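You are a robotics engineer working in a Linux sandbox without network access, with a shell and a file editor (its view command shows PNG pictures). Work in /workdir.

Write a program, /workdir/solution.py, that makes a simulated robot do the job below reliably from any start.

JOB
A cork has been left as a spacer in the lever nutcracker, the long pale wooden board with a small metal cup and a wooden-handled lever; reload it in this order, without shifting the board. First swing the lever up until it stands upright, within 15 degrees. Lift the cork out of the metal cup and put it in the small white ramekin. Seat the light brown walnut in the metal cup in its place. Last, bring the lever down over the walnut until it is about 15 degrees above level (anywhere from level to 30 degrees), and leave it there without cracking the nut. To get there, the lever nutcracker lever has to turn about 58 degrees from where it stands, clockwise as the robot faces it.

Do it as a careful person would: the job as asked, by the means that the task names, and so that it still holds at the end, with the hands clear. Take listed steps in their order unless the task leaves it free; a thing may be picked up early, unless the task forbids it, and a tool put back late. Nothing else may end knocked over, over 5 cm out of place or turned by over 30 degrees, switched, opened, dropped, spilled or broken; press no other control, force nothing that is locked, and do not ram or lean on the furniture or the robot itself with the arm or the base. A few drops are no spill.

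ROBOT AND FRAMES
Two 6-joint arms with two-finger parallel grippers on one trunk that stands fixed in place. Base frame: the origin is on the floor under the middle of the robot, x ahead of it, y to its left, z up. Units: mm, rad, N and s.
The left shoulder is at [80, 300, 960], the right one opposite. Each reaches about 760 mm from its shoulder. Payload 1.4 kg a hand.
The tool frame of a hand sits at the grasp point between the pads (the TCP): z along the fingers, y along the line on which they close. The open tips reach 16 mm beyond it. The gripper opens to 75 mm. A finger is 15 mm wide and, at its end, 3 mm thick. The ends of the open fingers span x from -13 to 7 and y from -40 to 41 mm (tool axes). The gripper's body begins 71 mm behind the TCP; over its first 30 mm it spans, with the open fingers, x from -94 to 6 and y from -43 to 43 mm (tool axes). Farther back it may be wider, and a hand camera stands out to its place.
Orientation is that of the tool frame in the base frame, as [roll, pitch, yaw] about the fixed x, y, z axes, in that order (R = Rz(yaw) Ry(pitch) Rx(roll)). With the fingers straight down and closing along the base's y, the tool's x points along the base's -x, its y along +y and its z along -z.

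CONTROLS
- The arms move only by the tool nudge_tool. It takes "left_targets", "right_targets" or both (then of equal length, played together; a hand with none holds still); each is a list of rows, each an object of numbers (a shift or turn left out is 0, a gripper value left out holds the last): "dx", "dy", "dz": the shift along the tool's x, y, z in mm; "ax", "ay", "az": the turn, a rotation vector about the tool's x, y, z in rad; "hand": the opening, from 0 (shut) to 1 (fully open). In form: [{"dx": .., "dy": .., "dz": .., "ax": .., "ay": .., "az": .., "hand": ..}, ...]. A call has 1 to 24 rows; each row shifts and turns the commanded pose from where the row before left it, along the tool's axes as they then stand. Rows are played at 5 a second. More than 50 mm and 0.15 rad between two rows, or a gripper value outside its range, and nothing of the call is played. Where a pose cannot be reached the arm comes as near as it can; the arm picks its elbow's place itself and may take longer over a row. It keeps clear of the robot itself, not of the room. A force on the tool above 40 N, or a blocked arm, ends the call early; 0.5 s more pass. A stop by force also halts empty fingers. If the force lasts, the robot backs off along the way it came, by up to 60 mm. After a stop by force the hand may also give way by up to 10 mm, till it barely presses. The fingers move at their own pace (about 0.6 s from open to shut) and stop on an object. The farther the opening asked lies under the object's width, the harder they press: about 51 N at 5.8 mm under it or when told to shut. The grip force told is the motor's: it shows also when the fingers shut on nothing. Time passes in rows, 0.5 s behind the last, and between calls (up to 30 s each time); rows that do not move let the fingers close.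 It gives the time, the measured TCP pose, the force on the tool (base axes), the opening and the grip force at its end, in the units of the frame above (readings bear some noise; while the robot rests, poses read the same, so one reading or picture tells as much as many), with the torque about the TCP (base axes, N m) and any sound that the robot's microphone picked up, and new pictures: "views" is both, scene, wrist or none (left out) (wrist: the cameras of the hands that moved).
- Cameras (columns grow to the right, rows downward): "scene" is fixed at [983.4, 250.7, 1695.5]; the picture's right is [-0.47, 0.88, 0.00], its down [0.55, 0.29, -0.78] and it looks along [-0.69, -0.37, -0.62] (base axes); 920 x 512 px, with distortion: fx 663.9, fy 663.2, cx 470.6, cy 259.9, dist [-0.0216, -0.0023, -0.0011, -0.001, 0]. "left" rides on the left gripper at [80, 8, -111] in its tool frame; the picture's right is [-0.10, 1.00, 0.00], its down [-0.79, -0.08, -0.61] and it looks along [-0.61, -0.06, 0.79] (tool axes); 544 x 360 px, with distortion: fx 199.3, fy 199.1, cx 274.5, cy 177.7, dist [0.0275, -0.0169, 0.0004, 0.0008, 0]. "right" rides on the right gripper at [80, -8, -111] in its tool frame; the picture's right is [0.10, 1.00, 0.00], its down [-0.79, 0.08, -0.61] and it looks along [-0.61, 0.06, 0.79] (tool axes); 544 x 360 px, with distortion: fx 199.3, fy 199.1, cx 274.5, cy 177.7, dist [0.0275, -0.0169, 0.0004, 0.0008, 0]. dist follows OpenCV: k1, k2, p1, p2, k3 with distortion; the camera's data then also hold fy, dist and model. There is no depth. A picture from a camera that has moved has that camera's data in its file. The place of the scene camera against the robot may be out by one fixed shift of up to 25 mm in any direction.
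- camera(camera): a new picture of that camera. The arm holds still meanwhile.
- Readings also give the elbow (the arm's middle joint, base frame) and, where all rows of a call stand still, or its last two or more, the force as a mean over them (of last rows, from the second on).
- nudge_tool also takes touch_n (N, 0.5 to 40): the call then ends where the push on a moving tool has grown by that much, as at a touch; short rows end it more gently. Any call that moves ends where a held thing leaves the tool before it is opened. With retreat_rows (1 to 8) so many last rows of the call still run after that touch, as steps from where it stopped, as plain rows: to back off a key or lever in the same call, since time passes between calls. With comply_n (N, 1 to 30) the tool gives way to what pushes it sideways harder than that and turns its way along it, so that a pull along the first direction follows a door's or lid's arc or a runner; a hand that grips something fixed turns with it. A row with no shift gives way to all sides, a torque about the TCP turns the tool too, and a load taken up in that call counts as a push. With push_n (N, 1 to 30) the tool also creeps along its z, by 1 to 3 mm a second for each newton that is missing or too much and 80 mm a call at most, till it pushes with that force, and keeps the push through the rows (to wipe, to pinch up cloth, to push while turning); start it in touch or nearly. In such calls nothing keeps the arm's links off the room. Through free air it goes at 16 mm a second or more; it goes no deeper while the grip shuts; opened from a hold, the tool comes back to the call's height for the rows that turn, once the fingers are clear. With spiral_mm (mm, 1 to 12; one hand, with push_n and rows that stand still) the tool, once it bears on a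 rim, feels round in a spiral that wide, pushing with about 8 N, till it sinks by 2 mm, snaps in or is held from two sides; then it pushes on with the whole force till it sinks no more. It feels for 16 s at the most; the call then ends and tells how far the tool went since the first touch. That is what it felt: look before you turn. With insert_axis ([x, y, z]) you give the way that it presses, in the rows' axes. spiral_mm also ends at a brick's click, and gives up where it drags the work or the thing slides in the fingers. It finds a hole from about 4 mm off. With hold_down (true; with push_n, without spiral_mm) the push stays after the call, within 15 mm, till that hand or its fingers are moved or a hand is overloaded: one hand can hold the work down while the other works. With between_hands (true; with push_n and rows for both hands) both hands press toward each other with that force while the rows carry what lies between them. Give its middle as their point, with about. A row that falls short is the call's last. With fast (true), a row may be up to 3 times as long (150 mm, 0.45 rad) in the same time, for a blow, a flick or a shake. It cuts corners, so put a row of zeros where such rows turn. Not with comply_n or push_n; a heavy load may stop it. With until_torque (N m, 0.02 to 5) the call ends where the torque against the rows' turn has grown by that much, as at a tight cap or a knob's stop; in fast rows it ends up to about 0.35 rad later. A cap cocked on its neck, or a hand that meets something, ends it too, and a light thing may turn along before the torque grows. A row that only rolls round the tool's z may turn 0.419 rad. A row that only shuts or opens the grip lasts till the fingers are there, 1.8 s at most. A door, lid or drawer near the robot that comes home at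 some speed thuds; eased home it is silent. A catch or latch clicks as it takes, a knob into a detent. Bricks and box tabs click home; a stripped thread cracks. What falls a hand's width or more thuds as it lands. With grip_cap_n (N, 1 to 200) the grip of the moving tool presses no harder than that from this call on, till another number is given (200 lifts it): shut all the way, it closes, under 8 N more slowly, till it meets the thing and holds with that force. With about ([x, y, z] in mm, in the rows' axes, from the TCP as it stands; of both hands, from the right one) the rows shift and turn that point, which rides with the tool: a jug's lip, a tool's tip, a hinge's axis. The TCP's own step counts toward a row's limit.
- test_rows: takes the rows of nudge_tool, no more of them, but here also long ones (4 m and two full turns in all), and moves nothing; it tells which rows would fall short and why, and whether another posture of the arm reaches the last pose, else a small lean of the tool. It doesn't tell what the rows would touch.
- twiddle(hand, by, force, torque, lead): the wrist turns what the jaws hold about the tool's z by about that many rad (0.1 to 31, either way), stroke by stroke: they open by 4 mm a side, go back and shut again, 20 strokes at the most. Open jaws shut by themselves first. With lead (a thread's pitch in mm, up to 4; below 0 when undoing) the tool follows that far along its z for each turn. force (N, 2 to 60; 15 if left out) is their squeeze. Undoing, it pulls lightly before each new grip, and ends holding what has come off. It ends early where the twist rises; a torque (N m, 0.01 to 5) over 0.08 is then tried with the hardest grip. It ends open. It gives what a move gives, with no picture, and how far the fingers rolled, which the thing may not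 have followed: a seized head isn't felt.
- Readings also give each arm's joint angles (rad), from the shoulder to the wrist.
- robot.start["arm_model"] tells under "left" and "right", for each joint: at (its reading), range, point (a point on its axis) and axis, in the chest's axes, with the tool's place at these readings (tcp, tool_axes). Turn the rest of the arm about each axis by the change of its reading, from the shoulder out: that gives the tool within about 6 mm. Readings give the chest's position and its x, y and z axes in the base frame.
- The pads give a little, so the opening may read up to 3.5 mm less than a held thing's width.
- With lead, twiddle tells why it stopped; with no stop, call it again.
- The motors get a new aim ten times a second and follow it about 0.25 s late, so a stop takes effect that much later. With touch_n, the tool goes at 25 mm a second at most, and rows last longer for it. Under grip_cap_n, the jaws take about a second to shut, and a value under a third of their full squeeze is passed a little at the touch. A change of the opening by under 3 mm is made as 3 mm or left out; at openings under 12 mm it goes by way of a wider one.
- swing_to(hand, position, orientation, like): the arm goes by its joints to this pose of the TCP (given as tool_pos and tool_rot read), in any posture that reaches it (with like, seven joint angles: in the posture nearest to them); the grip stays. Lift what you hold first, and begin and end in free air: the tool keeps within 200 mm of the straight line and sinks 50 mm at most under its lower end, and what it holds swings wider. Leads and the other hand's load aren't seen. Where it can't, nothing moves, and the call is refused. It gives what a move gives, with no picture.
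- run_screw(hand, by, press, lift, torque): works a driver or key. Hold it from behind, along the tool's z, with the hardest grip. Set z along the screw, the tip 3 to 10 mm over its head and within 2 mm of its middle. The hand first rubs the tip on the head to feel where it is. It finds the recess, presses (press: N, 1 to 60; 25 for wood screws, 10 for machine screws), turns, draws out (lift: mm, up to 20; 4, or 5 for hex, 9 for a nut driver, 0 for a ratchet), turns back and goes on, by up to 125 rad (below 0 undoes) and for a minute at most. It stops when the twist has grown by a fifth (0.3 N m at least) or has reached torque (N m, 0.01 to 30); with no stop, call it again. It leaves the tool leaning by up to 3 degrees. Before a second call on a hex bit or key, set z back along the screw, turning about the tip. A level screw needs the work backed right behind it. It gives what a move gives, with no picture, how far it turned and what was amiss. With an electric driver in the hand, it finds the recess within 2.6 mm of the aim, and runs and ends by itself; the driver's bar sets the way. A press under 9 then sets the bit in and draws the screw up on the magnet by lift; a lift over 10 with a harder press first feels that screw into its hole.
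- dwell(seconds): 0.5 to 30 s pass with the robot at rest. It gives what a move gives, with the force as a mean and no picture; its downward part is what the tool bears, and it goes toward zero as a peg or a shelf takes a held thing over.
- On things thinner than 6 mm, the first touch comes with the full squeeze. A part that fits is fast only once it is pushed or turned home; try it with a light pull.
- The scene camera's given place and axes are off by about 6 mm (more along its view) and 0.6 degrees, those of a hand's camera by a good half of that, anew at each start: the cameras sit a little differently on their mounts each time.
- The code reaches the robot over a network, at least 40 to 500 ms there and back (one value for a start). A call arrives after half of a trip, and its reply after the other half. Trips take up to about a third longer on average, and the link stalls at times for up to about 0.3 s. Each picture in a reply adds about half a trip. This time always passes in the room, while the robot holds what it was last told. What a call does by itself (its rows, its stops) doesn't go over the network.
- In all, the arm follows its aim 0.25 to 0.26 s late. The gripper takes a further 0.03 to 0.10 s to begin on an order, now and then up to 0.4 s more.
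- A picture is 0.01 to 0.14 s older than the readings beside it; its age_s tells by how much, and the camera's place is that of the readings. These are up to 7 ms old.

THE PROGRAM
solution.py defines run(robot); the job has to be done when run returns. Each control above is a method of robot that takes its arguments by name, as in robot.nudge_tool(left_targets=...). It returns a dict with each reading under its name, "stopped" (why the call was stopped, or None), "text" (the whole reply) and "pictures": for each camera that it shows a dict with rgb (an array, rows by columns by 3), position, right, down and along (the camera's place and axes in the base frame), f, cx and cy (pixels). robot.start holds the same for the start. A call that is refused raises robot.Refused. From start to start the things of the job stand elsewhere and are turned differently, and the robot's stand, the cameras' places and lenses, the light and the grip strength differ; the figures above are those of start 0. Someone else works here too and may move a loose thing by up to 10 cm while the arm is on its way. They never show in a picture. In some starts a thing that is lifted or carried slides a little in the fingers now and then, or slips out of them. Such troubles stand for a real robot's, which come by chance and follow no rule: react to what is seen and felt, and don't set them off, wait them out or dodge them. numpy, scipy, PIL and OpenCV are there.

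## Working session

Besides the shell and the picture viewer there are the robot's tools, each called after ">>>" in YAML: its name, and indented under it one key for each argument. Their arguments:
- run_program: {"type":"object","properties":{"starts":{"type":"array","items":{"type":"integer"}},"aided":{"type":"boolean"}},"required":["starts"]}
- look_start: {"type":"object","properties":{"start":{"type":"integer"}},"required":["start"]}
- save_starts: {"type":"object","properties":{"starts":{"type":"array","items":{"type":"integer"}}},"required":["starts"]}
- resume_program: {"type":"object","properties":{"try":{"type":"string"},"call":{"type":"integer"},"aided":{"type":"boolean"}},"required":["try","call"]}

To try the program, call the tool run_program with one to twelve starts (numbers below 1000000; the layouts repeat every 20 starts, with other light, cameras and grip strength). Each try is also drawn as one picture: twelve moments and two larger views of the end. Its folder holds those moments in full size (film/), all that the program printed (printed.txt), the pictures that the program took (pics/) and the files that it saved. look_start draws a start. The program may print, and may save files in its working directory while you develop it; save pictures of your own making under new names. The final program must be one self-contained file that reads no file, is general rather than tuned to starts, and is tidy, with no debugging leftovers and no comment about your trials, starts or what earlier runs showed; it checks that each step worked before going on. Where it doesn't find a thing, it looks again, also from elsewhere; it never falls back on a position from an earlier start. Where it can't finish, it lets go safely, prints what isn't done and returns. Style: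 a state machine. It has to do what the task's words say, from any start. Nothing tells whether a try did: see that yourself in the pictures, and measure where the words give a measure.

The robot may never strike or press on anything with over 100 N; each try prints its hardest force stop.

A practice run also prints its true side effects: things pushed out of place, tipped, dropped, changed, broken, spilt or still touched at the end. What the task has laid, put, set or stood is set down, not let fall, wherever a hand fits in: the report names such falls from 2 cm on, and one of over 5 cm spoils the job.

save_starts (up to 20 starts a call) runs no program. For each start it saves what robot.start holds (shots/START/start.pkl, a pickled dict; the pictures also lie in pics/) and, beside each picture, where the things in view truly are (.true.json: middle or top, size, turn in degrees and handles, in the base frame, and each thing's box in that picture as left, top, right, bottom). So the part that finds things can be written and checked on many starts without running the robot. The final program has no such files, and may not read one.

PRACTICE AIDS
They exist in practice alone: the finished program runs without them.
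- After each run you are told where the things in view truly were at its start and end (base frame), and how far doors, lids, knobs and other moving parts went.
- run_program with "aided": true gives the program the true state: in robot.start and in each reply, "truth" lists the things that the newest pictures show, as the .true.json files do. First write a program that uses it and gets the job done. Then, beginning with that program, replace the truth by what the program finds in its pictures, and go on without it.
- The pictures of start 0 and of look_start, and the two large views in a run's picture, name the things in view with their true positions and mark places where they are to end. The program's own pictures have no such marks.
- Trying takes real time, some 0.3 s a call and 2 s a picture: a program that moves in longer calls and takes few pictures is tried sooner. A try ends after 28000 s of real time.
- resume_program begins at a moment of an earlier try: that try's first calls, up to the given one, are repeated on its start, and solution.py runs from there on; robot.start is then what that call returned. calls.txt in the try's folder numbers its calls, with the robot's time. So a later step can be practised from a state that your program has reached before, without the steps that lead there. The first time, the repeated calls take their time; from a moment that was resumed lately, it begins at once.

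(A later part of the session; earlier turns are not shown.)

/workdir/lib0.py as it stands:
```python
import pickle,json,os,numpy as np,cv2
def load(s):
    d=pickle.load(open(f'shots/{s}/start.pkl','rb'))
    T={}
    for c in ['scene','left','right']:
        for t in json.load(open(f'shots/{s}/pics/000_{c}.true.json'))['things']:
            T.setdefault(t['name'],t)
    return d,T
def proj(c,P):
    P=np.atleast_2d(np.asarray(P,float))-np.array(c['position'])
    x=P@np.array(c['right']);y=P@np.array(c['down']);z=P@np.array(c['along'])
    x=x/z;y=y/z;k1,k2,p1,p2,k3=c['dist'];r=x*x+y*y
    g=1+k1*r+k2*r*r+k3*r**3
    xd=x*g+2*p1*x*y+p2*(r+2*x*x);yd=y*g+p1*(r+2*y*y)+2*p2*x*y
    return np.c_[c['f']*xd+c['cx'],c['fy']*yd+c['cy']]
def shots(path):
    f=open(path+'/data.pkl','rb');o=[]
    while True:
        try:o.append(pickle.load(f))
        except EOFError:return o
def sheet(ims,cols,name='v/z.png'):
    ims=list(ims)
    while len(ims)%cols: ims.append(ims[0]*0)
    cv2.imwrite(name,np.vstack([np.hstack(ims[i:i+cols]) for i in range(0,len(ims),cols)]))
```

>>> run_program:
  starts: [58,46,57,50,54,42]
  aided: true

```text
start 58: the program ran to its end; ended at 539 s after 263 calls; force stops 0; side effects: none; picture: runs/019_start58/film.png
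truly, at the start (base frame, mm): lever nutcracker lever middle [510.0, -21.0, 1046.0], turned to -30.0 degrees (shut -95.0, open 6.0); bottle cork middle [510.0, -115.0, 955.0], turned 90.0 degrees; ramekin middle [590.0, 190.0, 933.0], turned 154.0 degrees; walnut middle [413.0, -54.0, 924.0], turned 66.0 degrees; nutcracker cup top [510.0, -115.0, 935.0], turned 180.0 degrees; lime middle [470.0, -407.0, 933.0], turned 90.0 degrees; kitchen scale tare button middle [634.0, 445.0, 929.0], slid to -0.0 (shut 0.0, open 2.0); top baking drawer middle [537.0, 500.0, 781.0], slid to 0.0 (shut 0.0, open 430.0); juice glass middle [640.0, -417.0, 953.0], turned 90.0 degrees; lever nutcracker middle [510.0, -35.0, 945.0], turned 180.0 degrees; bench cloth middle [448.0, 672.0, 911.0], its own corners [[557.0, 579.0, 911.0], [542.0, 776.0, 911.0], [344.0, 762.0, 911.0], [359.0, 565.0, 911.0]], 100% lying open; coffee mill drawer middle [728.0, 280.0, 950.0], turned -90.0 degrees
truly, at the end (base frame, mm): lever nutcracker lever middle [510.0, -7.0, 1016.0], turned to -17.6 degrees (shut -95.0, open 6.0); bottle cork middle [601.0, 187.0, 925.0], turned 80.0 degrees; ramekin middle [590.0, 190.0, 933.0], turned 154.0 degrees; walnut middle [514.0, -114.0, 950.0], turned 102.0 degrees; nutcracker cup top [510.0, -115.0, 935.0], turned -180.0 degrees; lime middle [470.0, -407.0, 933.0], turned 90.0 degrees; lever nutcracker middle [510.0, -35.0, 945.0], turned -180.0 degrees; hand coffee mill crank middle [751.0, 210.0, 1108.0], turned to -0.0 degrees (shut 0.0, open 360.0); juice glass middle [640.0, -417.0, 953.0], turned 90.0 degrees; kitchen scale tare button middle [634.0, 445.0, 929.0], slid to -0.0 (shut 0.0, open 2.0); coffee mill drawer middle [728.0, 280.0,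 950.0], turned -90.0 degrees
truly, parts that move: lever nutcracker lever turns from -95 (shut) to 6 (open) degrees: -30 at the start, -93.9 to -17.6 on the way, -17.6 at the end; kitchen scale tare button slides from 0 (shut) to 2 (open) mm: -0 at the start, -0 to -0 on the way, -0 at the end; top baking drawer slides from 0 (shut) to 430 (open) mm: 0 at the start, 0 to 0 on the way, 0 at the end; hand coffee mill crank turns from 0 (shut) to 360 (open) degrees: -0 at the start, -0 to -0 on the way, -0 at the end; lever orange press lever turns from -80 (shut) to 16 (open) degrees: -80 at the start, -80 to -80 on the way, -80 at the end; bowl cupboard left door turns from 0 (shut) to 95 (open) degrees: 0 at the start, 0 to 0 on the way, 0 at the end
PUT: slipped
PUT: slipped

start 46: the program ran to its end; ended at 542 s after 277 calls; force stops 0; side effects: none; picture: runs/019_start46/film.png
truly, at the start (base frame, mm): lever nutcracker lever middle [560.0, -137.0, 1046.0], turned to -29.9 degrees (shut -95.0, open 6.0); bottle cork middle [560.0, -231.0, 955.0], turned 90.0 degrees; ramekin middle [556.0, 123.0, 933.0], turned 57.0 degrees; walnut middle [398.0, -268.0, 924.0], turned -78.0 degrees; nutcracker cup top [560.0, -231.0, 935.0], turned 180.0 degrees; lever nutcracker middle [560.0, -151.0, 945.0], turned 180.0 degrees; top baking drawer middle [587.0, 400.0, 781.0], slid to 0.0 (shut 0.0, open 430.0); bench cloth middle [498.0, 572.0, 911.0], its own corners [[607.0, 479.0, 911.0], [592.0, 676.0, 911.0], [394.0, 662.0, 911.0], [409.0, 465.0, 911.0]], 100% lying open; lime middle [520.0, -523.0, 933.0], turned 90.0 degrees; third baking drawer middle [586.0, 400.0, 636.0], slid to 0.0 (shut 0.0, open 430.0); bowl cupboard left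 door middle [390.0, -151.0, 511.0], turned to 0.0 degrees (shut 0.0, open 95.0)
truly, at the end (base frame, mm): lever nutcracker lever middle [561.0, -123.0, 1012.0], turned to -16.0 degrees (shut -95.0, open 6.0); bottle cork middle [565.0, 121.0, 925.0], turned -111.0 degrees; ramekin middle [556.0, 123.0, 933.0], turned 57.0 degrees; walnut middle [565.0, -232.0, 948.0], turned 100.0 degrees; nutcracker cup top [562.0, -231.0, 935.0], turned -179.0 degrees; lever nutcracker middle [561.0, -151.0, 945.0], turned -179.0 degrees; lime middle [520.0, -523.0, 933.0], turned 90.0 degrees; kitchen scale tare button middle [684.0, 345.0, 929.0], slid to -0.0 (shut 0.0, open 2.0)
truly, parts that move: lever nutcracker lever turns from -95 (shut) to 6 (open) degrees: -29.9 at the start, -94.8 to -16 on the way, -16 at the end; top baking drawer slides from 0 (shut) to 430 (open) mm: 0 at the start, 0 to 0 on the way, 0 at the end; third baking drawer slides from 0 (shut) to 430 (open) mm: 0 at the start, 0 to 0 on the way, 0 at the end; bowl cupboard left door turns from 0 (shut) to 95 (open) degrees: 0 at the start, 0 to 0 on the way, 0 at the end; kitchen scale tare button slides from 0 (shut) to 2 (open) mm: -0 at the start, -0 to -0 on the way, -0 at the end; hand coffee mill crank turns from 0 (shut) to 360 (open) degrees: -0 at the start, -0 to -0 on the way, -0 at the end; lever orange press lever turns from -80 (shut) to 16 (open) degrees: -80 at the start, -80 to -80 on the way, -80 at the end
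PUT: slipped
PUT: slipped

start 57: the program ran to its end; ended at 554 s after 283 calls; force stops 0; side effects: none; picture: runs/019_start57/film.png
truly, at the start (base frame, mm): lever nutcracker lever middle [660.0, -62.0, 1046.0], turned to -29.9 degrees (shut -95.0, open 6.0); bottle cork middle [660.0, -156.0, 955.0], turned 90.0 degrees; ramekin middle [578.0, 213.0, 933.0], turned -138.0 degrees; walnut middle [570.0, -296.0, 924.0], turned -124.0 degrees; nutcracker cup top [660.0, -156.0, 935.0], turned 180.0 degrees; lime middle [620.0, -448.0, 933.0], turned 90.0 degrees; top baking drawer middle [687.0, 450.0, 781.0], slid to 0.0 (shut 0.0, open 430.0); lever nutcracker middle [660.0, -76.0, 945.0], turned 180.0 degrees; bench cloth middle [598.0, 622.0, 911.0], its own corners [[707.0, 529.0, 911.0], [692.0, 726.0, 911.0], [494.0, 712.0, 911.0], [509.0, 515.0, 911.0]], 100% lying open; kitchen scale tare button middle [784.0, 395.0, 929.0], slid to -0.0 (shut 0.0, open 2.0); third baking drawer middle [686.0, 450.0, 636.0], slid to 0.0 (shut 0.0, open 430.0); medium mixing bowl middle [652.0, -327.0, 557.0], turned -94.0 degrees; juice glass middle [790.0, -458.0, 953.0], turned 90.0 degrees; bowl cupboard right door middle [490.0, -499.0, 511.0], turned to 0.0 degrees (shut 0.0, open 95.0); bowl cupboard left door middle [490.0, -101.0, 511.0], turned to 0.0 degrees (shut 0.0, open 95.0)
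truly, at the end (base frame, mm): lever nutcracker lever middle [660.0, -49.0, 1018.0], turned to -18.4 degrees (shut -95.0, open 6.0); bottle cork middle [583.0, 213.0, 925.0], turned 71.0 degrees; ramekin middle [578.0, 213.0, 933.0], turned -138.0 degrees; walnut middle [665.0, -154.0, 950.0], turned -58.0 degrees; nutcracker cup top [660.0, -156.0, 935.0], turned -180.0 degrees; lever nutcracker middle [660.0, -76.0, 945.0], turned -180.0 degrees; lime middle [620.0, -448.0, 933.0], turned 90.0 degrees
truly, parts that move: lever nutcracker lever turns from -95 (shut) to 6 (open) degrees: -29.9 at the start, -93.4 to -18.4 on the way, -18.4 at the end; top baking drawer slides from 0 (shut) to 430 (open) mm: 0 at the start, 0 to 0 on the way, 0 at the end; kitchen scale tare button slides from 0 (shut) to 2 (open) mm: -0 at the start, -0 to -0 on the way, -0 at the end; third baking drawer slides from 0 (shut) to 430 (open) mm: 0 at the start, 0 to 0 on the way, 0 at the end; bowl cupboard right door turns from 0 (shut) to 95 (open) degrees: 0 at the start, 0 to 0 on the way, 0 at the end; bowl cupboard left door turns from 0 (shut) to 95 (open) degrees: 0 at the start, 0 to 0 on the way, 0 at the end; hand coffee mill crank turns from 0 (shut) to 360 (open) degrees: -0 at the start, -0 to -0 on the way, -0 at the end; lever orange press lever turns from -80 (shut) to 16 (open) degrees: -80 at the start, -80 to -80 on the way, -80 at the end
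PUT: slipped
PUT: slipped
PUT: the right arm was held up (stopped in row 4 (right hand): the held thing left the tool; the commanded pose is now the measured one)

start 50: the program ran to its end; ended at 529 s after 285 calls; force stops 0; side effects: none; picture: runs/019_start50/film.png
truly, at the start (base frame, mm): lever nutcracker lever middle [560.0, -53.0, 1046.0], turned to -30.0 degrees (shut -95.0, open 6.0); bottle cork middle [560.0, -147.0, 955.0], turned 90.0 degrees; ramekin middle [446.0, 83.0, 933.0], turned -65.0 degrees; walnut middle [460.0, -357.0, 924.0], turned -126.0 degrees; nutcracker cup top [560.0, -147.0, 935.0], turned 180.0 degrees; lime middle [520.0, -439.0, 933.0], turned 90.0 degrees; top baking drawer middle [587.0, 450.0, 781.0], slid to 0.0 (shut 0.0, open 430.0); lever nutcracker middle [560.0, -67.0, 945.0], turned 180.0 degrees; bench cloth middle [498.0, 622.0, 911.0], its own corners [[607.0, 529.0, 911.0], [592.0, 726.0, 911.0], [394.0, 712.0, 911.0], [409.0, 515.0, 911.0]], 100% lying open; kitchen scale tare button middle [684.0, 395.0, 929.0], slid to -0.0 (shut 0.0, open 2.0); third baking drawer middle [586.0, 450.0, 636.0], slid to 0.0 (shut 0.0, open 430.0); medium mixing bowl middle [552.0, -327.0, 557.0], turned -94.0 degrees; juice glass middle [690.0, -449.0, 953.0], turned 90.0 degrees; bowl cupboard left door middle [390.0, -101.0, 511.0], turned to 0.0 degrees (shut 0.0, open 95.0); bowl cupboard right door middle [390.0, -499.0, 511.0], turned to 0.0 degrees (shut 0.0, open 95.0)
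truly, at the end (base frame, mm): lever nutcracker lever middle [560.0, -39.0, 1016.0], turned to -17.5 degrees (shut -95.0, open 6.0); bottle cork middle [454.0, 89.0, 925.0], turned -50.0 degrees; ramekin middle [446.0, 83.0, 933.0], turned -65.0 degrees; walnut middle [562.0, -149.0, 950.0], turned 2.0 degrees; nutcracker cup top [560.0, -147.0, 935.0], turned -180.0 degrees; lever nutcracker middle [560.0, -67.0, 945.0], turned -180.0 degrees; lime middle [520.0, -439.0, 933.0], turned 90.0 degrees; hand coffee mill crank middle [801.0, 160.0, 1108.0], turned to -0.0 degrees (shut 0.0, open 360.0); kitchen scale tare button middle [684.0, 395.0, 929.0], slid to -0.0 (shut 0.0, open 2.0)
truly, parts that move: lever nutcracker lever turns from -95 (shut) to 6 (open) degrees: -30 at the start, -94.5 to -17.5 on the way, -17.5 at the end; top baking drawer slides from 0 (shut) to 430 (open) mm: 0 at the start, 0 to 0 on the way, 0 at the end; kitchen scale tare button slides from 0 (shut) to 2 (open) mm: -0 at the start, -0 to -0 on the way, -0 at the end; third baking drawer slides from 0 (shut) to 430 (open) mm: 0 at the start, 0 to 0 on the way, 0 at the end; bowl cupboard left door turns from 0 (shut) to 95 (open) degrees: 0 at the start, 0 to 0 on the way, 0 at the end; bowl cupboard right door turns from 0 (shut) to 95 (open) degrees: 0 at the start, 0 to 0 on the way, 0 at the end; hand coffee mill crank turns from 0 (shut) to 360 (open) degrees: -0 at the start, -0 to -0 on the way, -0 at the end; lever orange press lever turns from -80 (shut) to 16 (open) degrees: -80 at the start, -80 to -80 on the way, -80 at the end
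PUT: slipped
PUT: slipped

start 54: the program ran to its end; ended at 500 s after 262 calls; force stops 0; side effects: none; picture: runs/019_start54/film.png
truly, at the start (base frame, mm): lever nutcracker lever middle [510.0, 86.0, 1046.0], turned to -30.0 degrees (shut -95.0, open 6.0); bottle cork middle [510.0, -8.0, 955.0], turned 90.0 degrees; ramekin middle [545.0, 375.0, 933.0], turned 92.0 degrees; walnut middle [378.0, -133.0, 924.0], turned 92.0 degrees; nutcracker cup top [510.0, -8.0, 935.0], turned 180.0 degrees; lime middle [470.0, -300.0, 933.0], turned 90.0 degrees; lever nutcracker middle [510.0, 72.0, 945.0], turned 180.0 degrees; kitchen scale tare button middle [634.0, 395.0, 929.0], slid to -0.0 (shut 0.0, open 2.0); bench cloth middle [448.0, 622.0, 911.0], its own corners [[557.0, 529.0, 911.0], [542.0, 726.0, 911.0], [344.0, 712.0, 911.0], [359.0, 515.0, 911.0]], 100% lying open; top baking drawer middle [537.0, 450.0, 781.0], slid to 0.0 (shut 0.0, open 430.0); coffee mill drawer middle [728.0, 230.0, 950.0], turned -90.0 degrees; juice glass middle [640.0, -310.0, 953.0], turned 90.0 degrees; kitchen scale middle [720.0, 450.0, 919.0], turned -90.0 degrees
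truly, at the end (base frame, mm): lever nutcracker lever middle [510.0, 100.0, 1014.0], turned to -17.0 degrees (shut -95.0, open 6.0); bottle cork middle [549.0, 375.0, 925.0], turned 100.0 degrees; ramekin middle [545.0, 375.0, 933.0], turned 92.0 degrees; walnut middle [509.0, -5.0, 949.0], turned 114.0 degrees; nutcracker cup top [511.0, -8.0, 935.0], turned -180.0 degrees; lime middle [470.0, -300.0, 933.0], turned 90.0 degrees; lever nutcracker middle [510.0, 73.0, 945.0], turned -180.0 degrees; juice glass middle [640.0, -310.0, 953.0], turned 90.0 degrees; hand coffee mill crank middle [751.0, 160.0, 1108.0], turned to -0.0 degrees (shut 0.0, open 360.0); kitchen scale tare button middle [634.0, 395.0, 929.0], slid to -0.0 (shut 0.0, open 2.0); coffee mill drawer middle [728.0, 230.0, 950.0], turned -90.0 degrees; hand coffee mill middle [750.0, 230.0, 995.0], turned -90.0 degrees
truly, parts that move: lever nutcracker lever turns from -95 (shut) to 6 (open) degrees: -30 at the start, -94.5 to -17 on the way, -17 at the end; kitchen scale tare button slides from 0 (shut) to 2 (open) mm: -0 at the start, -0 to -0 on the way, -0 at the end; top baking drawer slides from 0 (shut) to 430 (open) mm: 0 at the start, 0 to 0 on the way, 0 at the end; hand coffee mill crank turns from 0 (shut) to 360 (open) degrees: -0 at the start, -0 to -0 on the way, -0 at the end; third baking drawer slides from 0 (shut) to 430 (open) mm: 0 at the start, 0 to 0 on the way, 0 at the end; stand mixer beater turns from 0 (shut) to 180 (open) degrees: 0 at the start, 0 to 0 on the way, 0 at the end; bowl cupboard left door turns from 0 (shut) to 95 (open) degrees: 0 at the start, 0 to 0 on the way, 0 at the end
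PUT: slipped
PUT: slipped

start 42: the program ran to its end; ended at 527 s after 277 calls; force stops 0; side effects: none; picture: runs/019_start42/film.png
truly, at the start (base frame, mm): lever nutcracker lever middle [560.0, -14.0, 1046.0], turned to -30.0 degrees (shut -95.0, open 6.0); bottle cork middle [560.0, -108.0, 955.0], turned 90.0 degrees; ramekin middle [579.0, 296.0, 933.0], turned -114.0 degrees; walnut middle [498.0, -267.0, 924.0], turned 19.0 degrees; nutcracker cup top [560.0, -108.0, 935.0], turned -180.0 degrees; lime middle [520.0, -400.0, 933.0], turned 90.0 degrees; bench cloth middle [498.0, 522.0, 911.0], its own corners [[607.0, 429.0, 911.0], [592.0, 626.0, 911.0], [394.0, 612.0, 911.0], [409.0, 415.0, 911.0]], 100% lying open; top baking drawer middle [587.0, 350.0, 781.0], slid to 0.0 (shut 0.0, open 430.0); lever nutcracker middle [560.0, -28.0, 945.0], turned -180.0 degrees; third baking drawer middle [586.0, 350.0, 636.0], slid to 0.0 (shut 0.0, open 430.0); kitchen scale tare button middle [684.0, 295.0, 929.0], slid to -0.0 (shut 0.0, open 2.0); bowl cupboard left door middle [390.0, -201.0, 511.0], turned to 0.0 degrees (shut 0.0, open 95.0); juice glass middle [690.0, -410.0, 953.0], turned 90.0 degrees
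truly, at the end (base frame, mm): lever nutcracker lever middle [560.0, 0.0, 1015.0], turned to -17.3 degrees (shut -95.0, open 6.0); bottle cork middle [586.0, 294.0, 925.0], turned 91.0 degrees; ramekin middle [579.0, 296.0, 933.0], turned -114.0 degrees; walnut middle [561.0, -104.0, 950.0], turned 91.0 degrees; nutcracker cup top [560.0, -108.0, 935.0], turned 180.0 degrees; lime middle [520.0, -400.0, 933.0], turned 90.0 degrees; lever nutcracker middle [560.0, -28.0, 945.0], turned 180.0 degrees; kitchen scale tare button middle [684.0, 295.0, 929.0], slid to -0.0 (shut 0.0, open 2.0); bench cloth middle [498.0, 522.0, 911.0], its own corners [[607.0, 429.0, 911.0], [592.0, 626.0, 911.0], [394.0, 612.0, 911.0], [409.0, 415.0, 911.0]], 100% lying open; juice glass middle [690.0, -410.0, 953.0], turned 90.0 degrees
truly, parts that move: lever nutcracker lever turns from -95 (shut) to 6 (open) degrees: -30 at the start, -94.4 to -17.3 on the way, -17.3 at the end; top baking drawer slides from 0 (shut) to 430 (open) mm: 0 at the start, 0 to 0 on the way, 0 at the end; third baking drawer slides from 0 (shut) to 430 (open) mm: 0 at the start, 0 to 0 on the way, 0 at the end; kitchen scale tare button slides from 0 (shut) to 2 (open) mm: -0 at the start, -0 to -0 on the way, -0 at the end; bowl cupboard left door turns from 0 (shut) to 95 (open) degrees: 0 at the start, 0 to 0 on the way, 0 at the end; hand coffee mill crank turns from 0 (shut) to 360 (open) degrees: -0 at the start, -0 to -0 on the way, -0 at the end; stand mixer beater turns from 0 (shut) to 180 (open) degrees: 0 at the start, 0 to 0 on the way, 0 at the end; stand mixer head turns from 0 (shut) to 50 (open) degrees: -0 at the start, -0 to -0 on the way, -0 at the end
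PUT: slipped
PUT: slipped
```

```bash
cd /workdir && ./lgs 57 210 | sed -n '/TROUBLE drop walnut/,$p' | grep -v "mouth" | head -75; for s in 58 46 57 50 54 42; do ./lg $s | grep -E "TROUBLE|  now" | cut -c1-150; done
```

```text
[337] TROUBLE drop walnut [ 582.7 -213.4 1013.1]
[342]   now 0.00 cork=[583.0, 213.0, 925.0]/90 walnut=[588.0, -215.0, 924.0]/22
[342] SETBACK slipped
[342] ===== RECOVER
[342] ===== SURVEY
[354] match ramekin [572.8 209.5 933.9] 0.93
[354] match walnut [ 582.3 -214.3  925.2] 0.85
[354]   o38 ERR pivot [-2.4 -1.5 -0.4] lever -0.21 ramekin [-5.2 -2.7  0.9] walnut [-5.6  2.   1.2] yaw 0.87 clutter [ 623.8 -449.2  929.6]r35 [ 0.2  0.5 -0.4  1.1 -1.1  1.4] [-0.4  2.3 -2.3  3.3  0.3 -2.2]
[354] ===== PICK
[354] pick walnut [-inf 14.7] [-inf  0.7] [-inf  3.3]
[380] board right 0.98 65 [ 1.6 -3.2  0.1] [-0.4 -0.1 -0.4] lever 91.89
[380] match walnut [ 585.1 -214.9  924.2] 0.90
[380]   o39 ERR pivot [-2.4 -1.5 -0.4] lever -0.21 ramekin [-5.2 -2.7  0.9] walnut [-2.8  0.1  0.1] cork [-10.2  -2.7   8.6]
[388] board right 0.98 57 [-0.6  2.2 -0.8] [-0.1 -0.2 -0.3] lever 91.95
[388] match walnut [ 585.3 -215.1  924.1] 0.89
[388]   o40 ERR pivot [-2.4 -1.5 -0.4] lever -0.21 ramekin [-5.2 -2.7  0.9] walnut [-2.7  0.   0.1] cork [-10.2  -2.7   8.6]
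[402] at right [1.7 1.  2.6] pinch [ 587.1 -214.   926.9] w 52.90 [3.1, 2.4, 4.9] cork=[583.0, 213.0, 925.0]/90 walnut=[588.0, -215.0, 924.0]/22
[404] gripped right [4.6 1.3 4.3] pinch [ 590.2 -213.8  928.6] w 28.30 [4.6, 2.1, 5.3] cork=[583.0, 213.0, 925.0]/90 walnut=[597.0, -215.0, 924.0]/24
[408] ===== PUT
[408] put 0.50 -inf
[412] board right 0.98 75 [ 1.3 -0.3 -1.4] [-1.  -0.7 -0.9] lever 92.20
[412]   o41 ERR pivot [-2.4 -1.5 -0.4] lever -0.41 ramekin [-5.2 -2.7  0.9] cork [-10.2  -2.7   8.6] load [-4.4 -3.   4.4]
[423] board right 0.94 72 [0.4 1.1 0. ] [-0.4 -0.2 -0.3] lever 92.56
[423]   o42 ERR pivot [-2.4 -1.5 -0.4] lever -0.51 ramekin [-5.2 -2.7  0.9] cork [-10.2  -2.7   8.6] load [-4.4 -2.8  4.1]
[423] correction [-3.8  3.   4.2] [ 1.6  0.6 12.3] [ 0.6 -0.7 -0.4]
[438] REPLY 225 ['stopped in row 4 (right hand): the held thing left the tool; the commanded pose is now the measured one']
[438] SETBACK the right arm was held up (stopped in row 4 (right hand): the held thing left the tool; the commanded pose is now the measured one)
[438] ===== RECOVER
[442] ===== SURVEY
[453] match ramekin [572.9 210.8 934.2] 0.95
[453] match walnut [ 661.4 -154.3  947.4] 0.78
[453]   o47 ERR pivot [-4.  -0.8 -0.3] lever -0.04 ramekin [-4.9 -2.3  1.2] walnut [-4.4  0.2 -2.5] yaw 0.68 clutter [ 623.2 -448.8  929.7]r35 [ 0.2  0.4 -0.3  1.  -1.1  1.3] [-0.4  2.4 -2.5  3.5  0.4 -2.4]
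[453] ===== LOWER_LEVER
[453] hold [14.1 20.1  9.9] [-0.2  1.   1.   0.3 -0.8 -0.5]
[471] board left 0.99 90 [-3.6 -1.3  0.2] [-0.8 -0.4 -0.3] lever 93.45
[471]   o48 ERR pivot [-4.  -0.8 -0.3] lever 0.55 ramekin [-4.9 -2.3  1.2] walnut [-4.4  0.2 -2.5] cork [-9.9 -2.3  8.7]
[486] held left [-3.6 -1.3 -9.4] pinch [631.8  54.1 928.8] w 0.00 [0.7, -0.5, 23.8] cork=[583.0, 213.0, 925.0]/90 walnut=[666.0, -154.0, 950.0]/35
[493] board right 0.00 0 [ 1.6 -2.2  1.9] [ 0.1  0.3 -0.2] lever 93.25
[493]   o49 ERR pivot [-4.  -0.8 -0.3] lever 0.05 ramekin [-4.9 -2.3  1.2] walnut [-4.4  0.2 -2.5] cork [-9.9 -2.3  8.7]
[541] board left 0.98 64 [ 0.9  2.5 -1.6] [-0.2 -0.2 -0.1] lever 18.03
[541]   o50 ERR pivot [-4.  -0.8 -0.3] lever -0.37 ramekin [-4.9 -2.3  1.2] walnut [-3.4  0.2 -2.5] cork [-9.9 -2.3  8.7]
[541] ===== SURVEY
[554] match ramekin [569.3 213.1 935. ] 0.96
[554] match walnut [ 655.3 -149.9  950.1] 0.91
[554]   o55 ERR pivot [-5.5  0.5  1.5] lever -0.00 ramekin [-6.4 -1.3  2.1] walnut [-6.4  2.7 -0. ] yaw 0.95 clutter [ 621.9 -442.9  931.5]r35 [ 0.1  0.3 -0.1  0.9 -1.   1.3] [-0.4  2.5 -2.6  3.5  0.4 -2.4]
[554] real 1087.86 cpu 98.37 calls 283
[157] TROUBLE drop cork [ 495.1  -80.5 1008. ]
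[162]   now 0.00 cork=[481.0, -59.0, 943.0]/90 walnut=[413.0, -54.0, 924.0]/22
[260] TROUBLE belief ramekin [-68.9  15.4   0. ]
[308] TROUBLE belief walnut [ -3.4 -39.3   0. ]
[351] TROUBLE drop walnut [401.3 -66.2 964.6]
[356]   now 0.00 cork=[601.0, 187.0, 925.0]/90 walnut=[406.0, -58.0, 924.0]/22
[156] TROUBLE drop cork [ 538.3  -64.8 1013.6]
[160]   now 0.00 cork=[453.0, -39.0, 921.0]/90 walnut=[398.0, -268.0, 924.0]/22
[251] TROUBLE belief ramekin [35.9  0.5  0. ]
[295] TROUBLE belief walnut [36.1 50.1  0. ]
[333] TROUBLE drop walnut [ 529.5 -222.4 1010.9]
[338]   now 0.00 cork=[565.0, 121.0, 925.0]/90 walnut=[523.0, -262.0, 946.0]/124
[159] TROUBLE drop cork [ 622.3 -135.  1002.6]
[163]   now 0.00 cork=[561.0, -183.0, 921.0]/90 walnut=[570.0, -296.0, 924.0]/22
[260] TROUBLE belief ramekin [-70.2 -64.6   0. ]
[299] TROUBLE belief walnut [ 46.8 -74.9   0. ]
[337] TROUBLE drop walnut [ 582.7 -213.4 1013.1]
[342]   now 0.00 cork=[583.0, 213.0, 925.0]/90 walnut=[588.0, -215.0, 924.0]/22
[145] TROUBLE drop cork [ 532.  -127.6 1007.5]
[150]   now 0.00 cork=[452.0, -99.0, 921.0]/90 walnut=[460.0, -357.0, 924.0]/22
[244] TROUBLE belief ramekin [-16.8  50.6   0. ]
[294] TROUBLE belief walnut [45.2 66.7  0. ]
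[337] TROUBLE drop walnut [ 471.1 -358.2  987.5]
[343]   now 0.00 cork=[454.0, 89.0, 925.0]/90 walnut=[483.0, -359.0, 924.0]/22
[138] TROUBLE drop cork [ 533.9  172.5 1018.7]
[142]   now 0.00 cork=[507.0, 188.0, 943.0]/90 walnut=[378.0, -133.0, 924.0]/22
[233] TROUBLE belief ramekin [-51.6 -56.6   0. ]
[272] TROUBLE belief walnut [-34.6 -54.8   0. ]
[306] TROUBLE drop walnut [ 459.7  -16.6 1015.2]
[311]   now 0.00 cork=[549.0, 375.0, 925.0]/90 walnut=[473.0, -14.0, 948.0]/5
[147] TROUBLE drop cork [ 524.7  -81.6 1001.3]
[152]   now 0.00 cork=[467.0, -33.0, 921.0]/90 walnut=[498.0, -267.0, 924.0]/22
[252] TROUBLE belief ramekin [ 3.5 70.6  0. ]
[287] TROUBLE belief walnut [ 87.4 -38.8   0. ]
[338] TROUBLE drop walnut [ 508.3 -112.7 1011.6]
[343]   now 0.00 cork=[586.0, 294.0, 925.0]/90 walnut=[526.0, -116.0, 947.0]/9
```

```bash
cd /workdir && cat t_route.py; echo ----; head -50 t_plan.py
```

```text
from t_replay import *
import time
p='runs/014_start28'
J=[];f=open(p+'/joints.pkl','rb')
while 1:
    try:J.append(pickle.load(f))
    except EOFError:break
for name,make in cases(p):
    if 't250' in name: break
g,arm,w,v=make();locate_hand(v,w,None,WALNUT);arm.learn(v.joints,v.carrier.pose)
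w.clutter=[ball('c','',placed(525.7,-479.2,927.2),30)]
a,choice,merit=plan_pick(w,g.arms,WALNUT);pose=w.things.pop(WALNUT).pose
at,over,near,far=stations(w,grasp_poses(w,WALNUT,pose,False)[choice])
class A2(Arm):
    joints=property(lambda s:s.j)
arm.j=arm.solve(at);arm.__class__=A2;arm.load=held_body(arm,WALNUT,pose);arm.j=arm.solve(shifted(near,6*Z))
pose,c2=plan_put(w,arm,g.left,WALNUT,np.eye(3),choice,merit);goal=arm.solve(stations(w,grasp_poses(w,WALNUT,pose,True)[c2])[3])
js=np.linspace(arm.j,goal,12);print(js[[0,-1]],arm.tool_at(js)[:,:3,3]);print(clearance(w,arm,js,30),np.minimum(*w.gaps((arm.tool_at(js)@arm.load.place)[:,:3,3]))-22)
t=time.time()
try: print(arm.tool_at(find_route(w,arm,g.left,goal))[:,:3,3])
finally: print(time.time()-t)
----
import sys,time,warnings
from lib0 import load
import solution as S
from solution import *
S.TRACE=lambda *a:print('   ',*map(S._fmt,a)) if V else None
V=len(sys.argv)>1
class Rob:
    class Refused(Exception):pass
def desc(i):
    z=ATTITUDES[i][:,2];x=ATTITUDES[i][:,1];return f"h{np.degrees(np.arctan2(-x[0],x[1])):.0f}t{np.degrees(np.arccos(-z[2])):.0f}"+('L' if abs(x[2])>.1 else '')
def mkworld(s):
    d,T=load(s);r=Rob();r.start=d;g=Rig(r);w=World(placed(*(np.array(T['lever nutcracker']['centre'])-[0,118,35])));w.lever.place=lever_frame(np.radians(94))
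    for p in(RAMEKIN,WALNUT): w.things[p]=Body([p],w.resting(p,np.eye(3),np.array(T[p.name]['centre'])))
    w.things[CORK]=Body([CORK],w.resting(CORK,np.eye(3),w.cup));w.clutter=[ball('c','',placed(*(w.cracker.pose[:3,3]+[-40,-254,20])),32)]
    return g,w
def story(g,w):
    o=[]
    for part in(CORK,WALNUT):
        for n in range(3):
            a,c,m=plan_pick(w,g.arms,part);w.things.pop(part);pose,c2=plan_put(w,a,g.other(a),part,np.eye(3),c,m)
            m2=rate_grasps(w,a,part,pose,True)[c2];w.things[part]=Body([part],pose);o.append(f"{a.side[0]}:{desc(c)} {m:.0f}>{w.site_of(part)[:3]} {desc(c2)} {m2:.0f}"+(f" {(pose[:2,3]-w.cup[:2]).round()}" if w.site_of(part)=='counter' else ''))
            if w.site_of(part)!='counter':break
        o.append('|')
    return o
if __name__=='__main__':
  for s in ([int(x) for x in sys.argv[1:]] or [x for x in range(20) if x!=5]):
    t=time.time()
    try: g,w=mkworld(s)
    except KeyError as e: print(s,'no',e);continue
    try: print(s,w.cup[:2].round(),*story(g,w),f'{time.time()-t:.0f}s')
    except Setback as e: print(s,w.cup[:2],'SETBACK',e)
```

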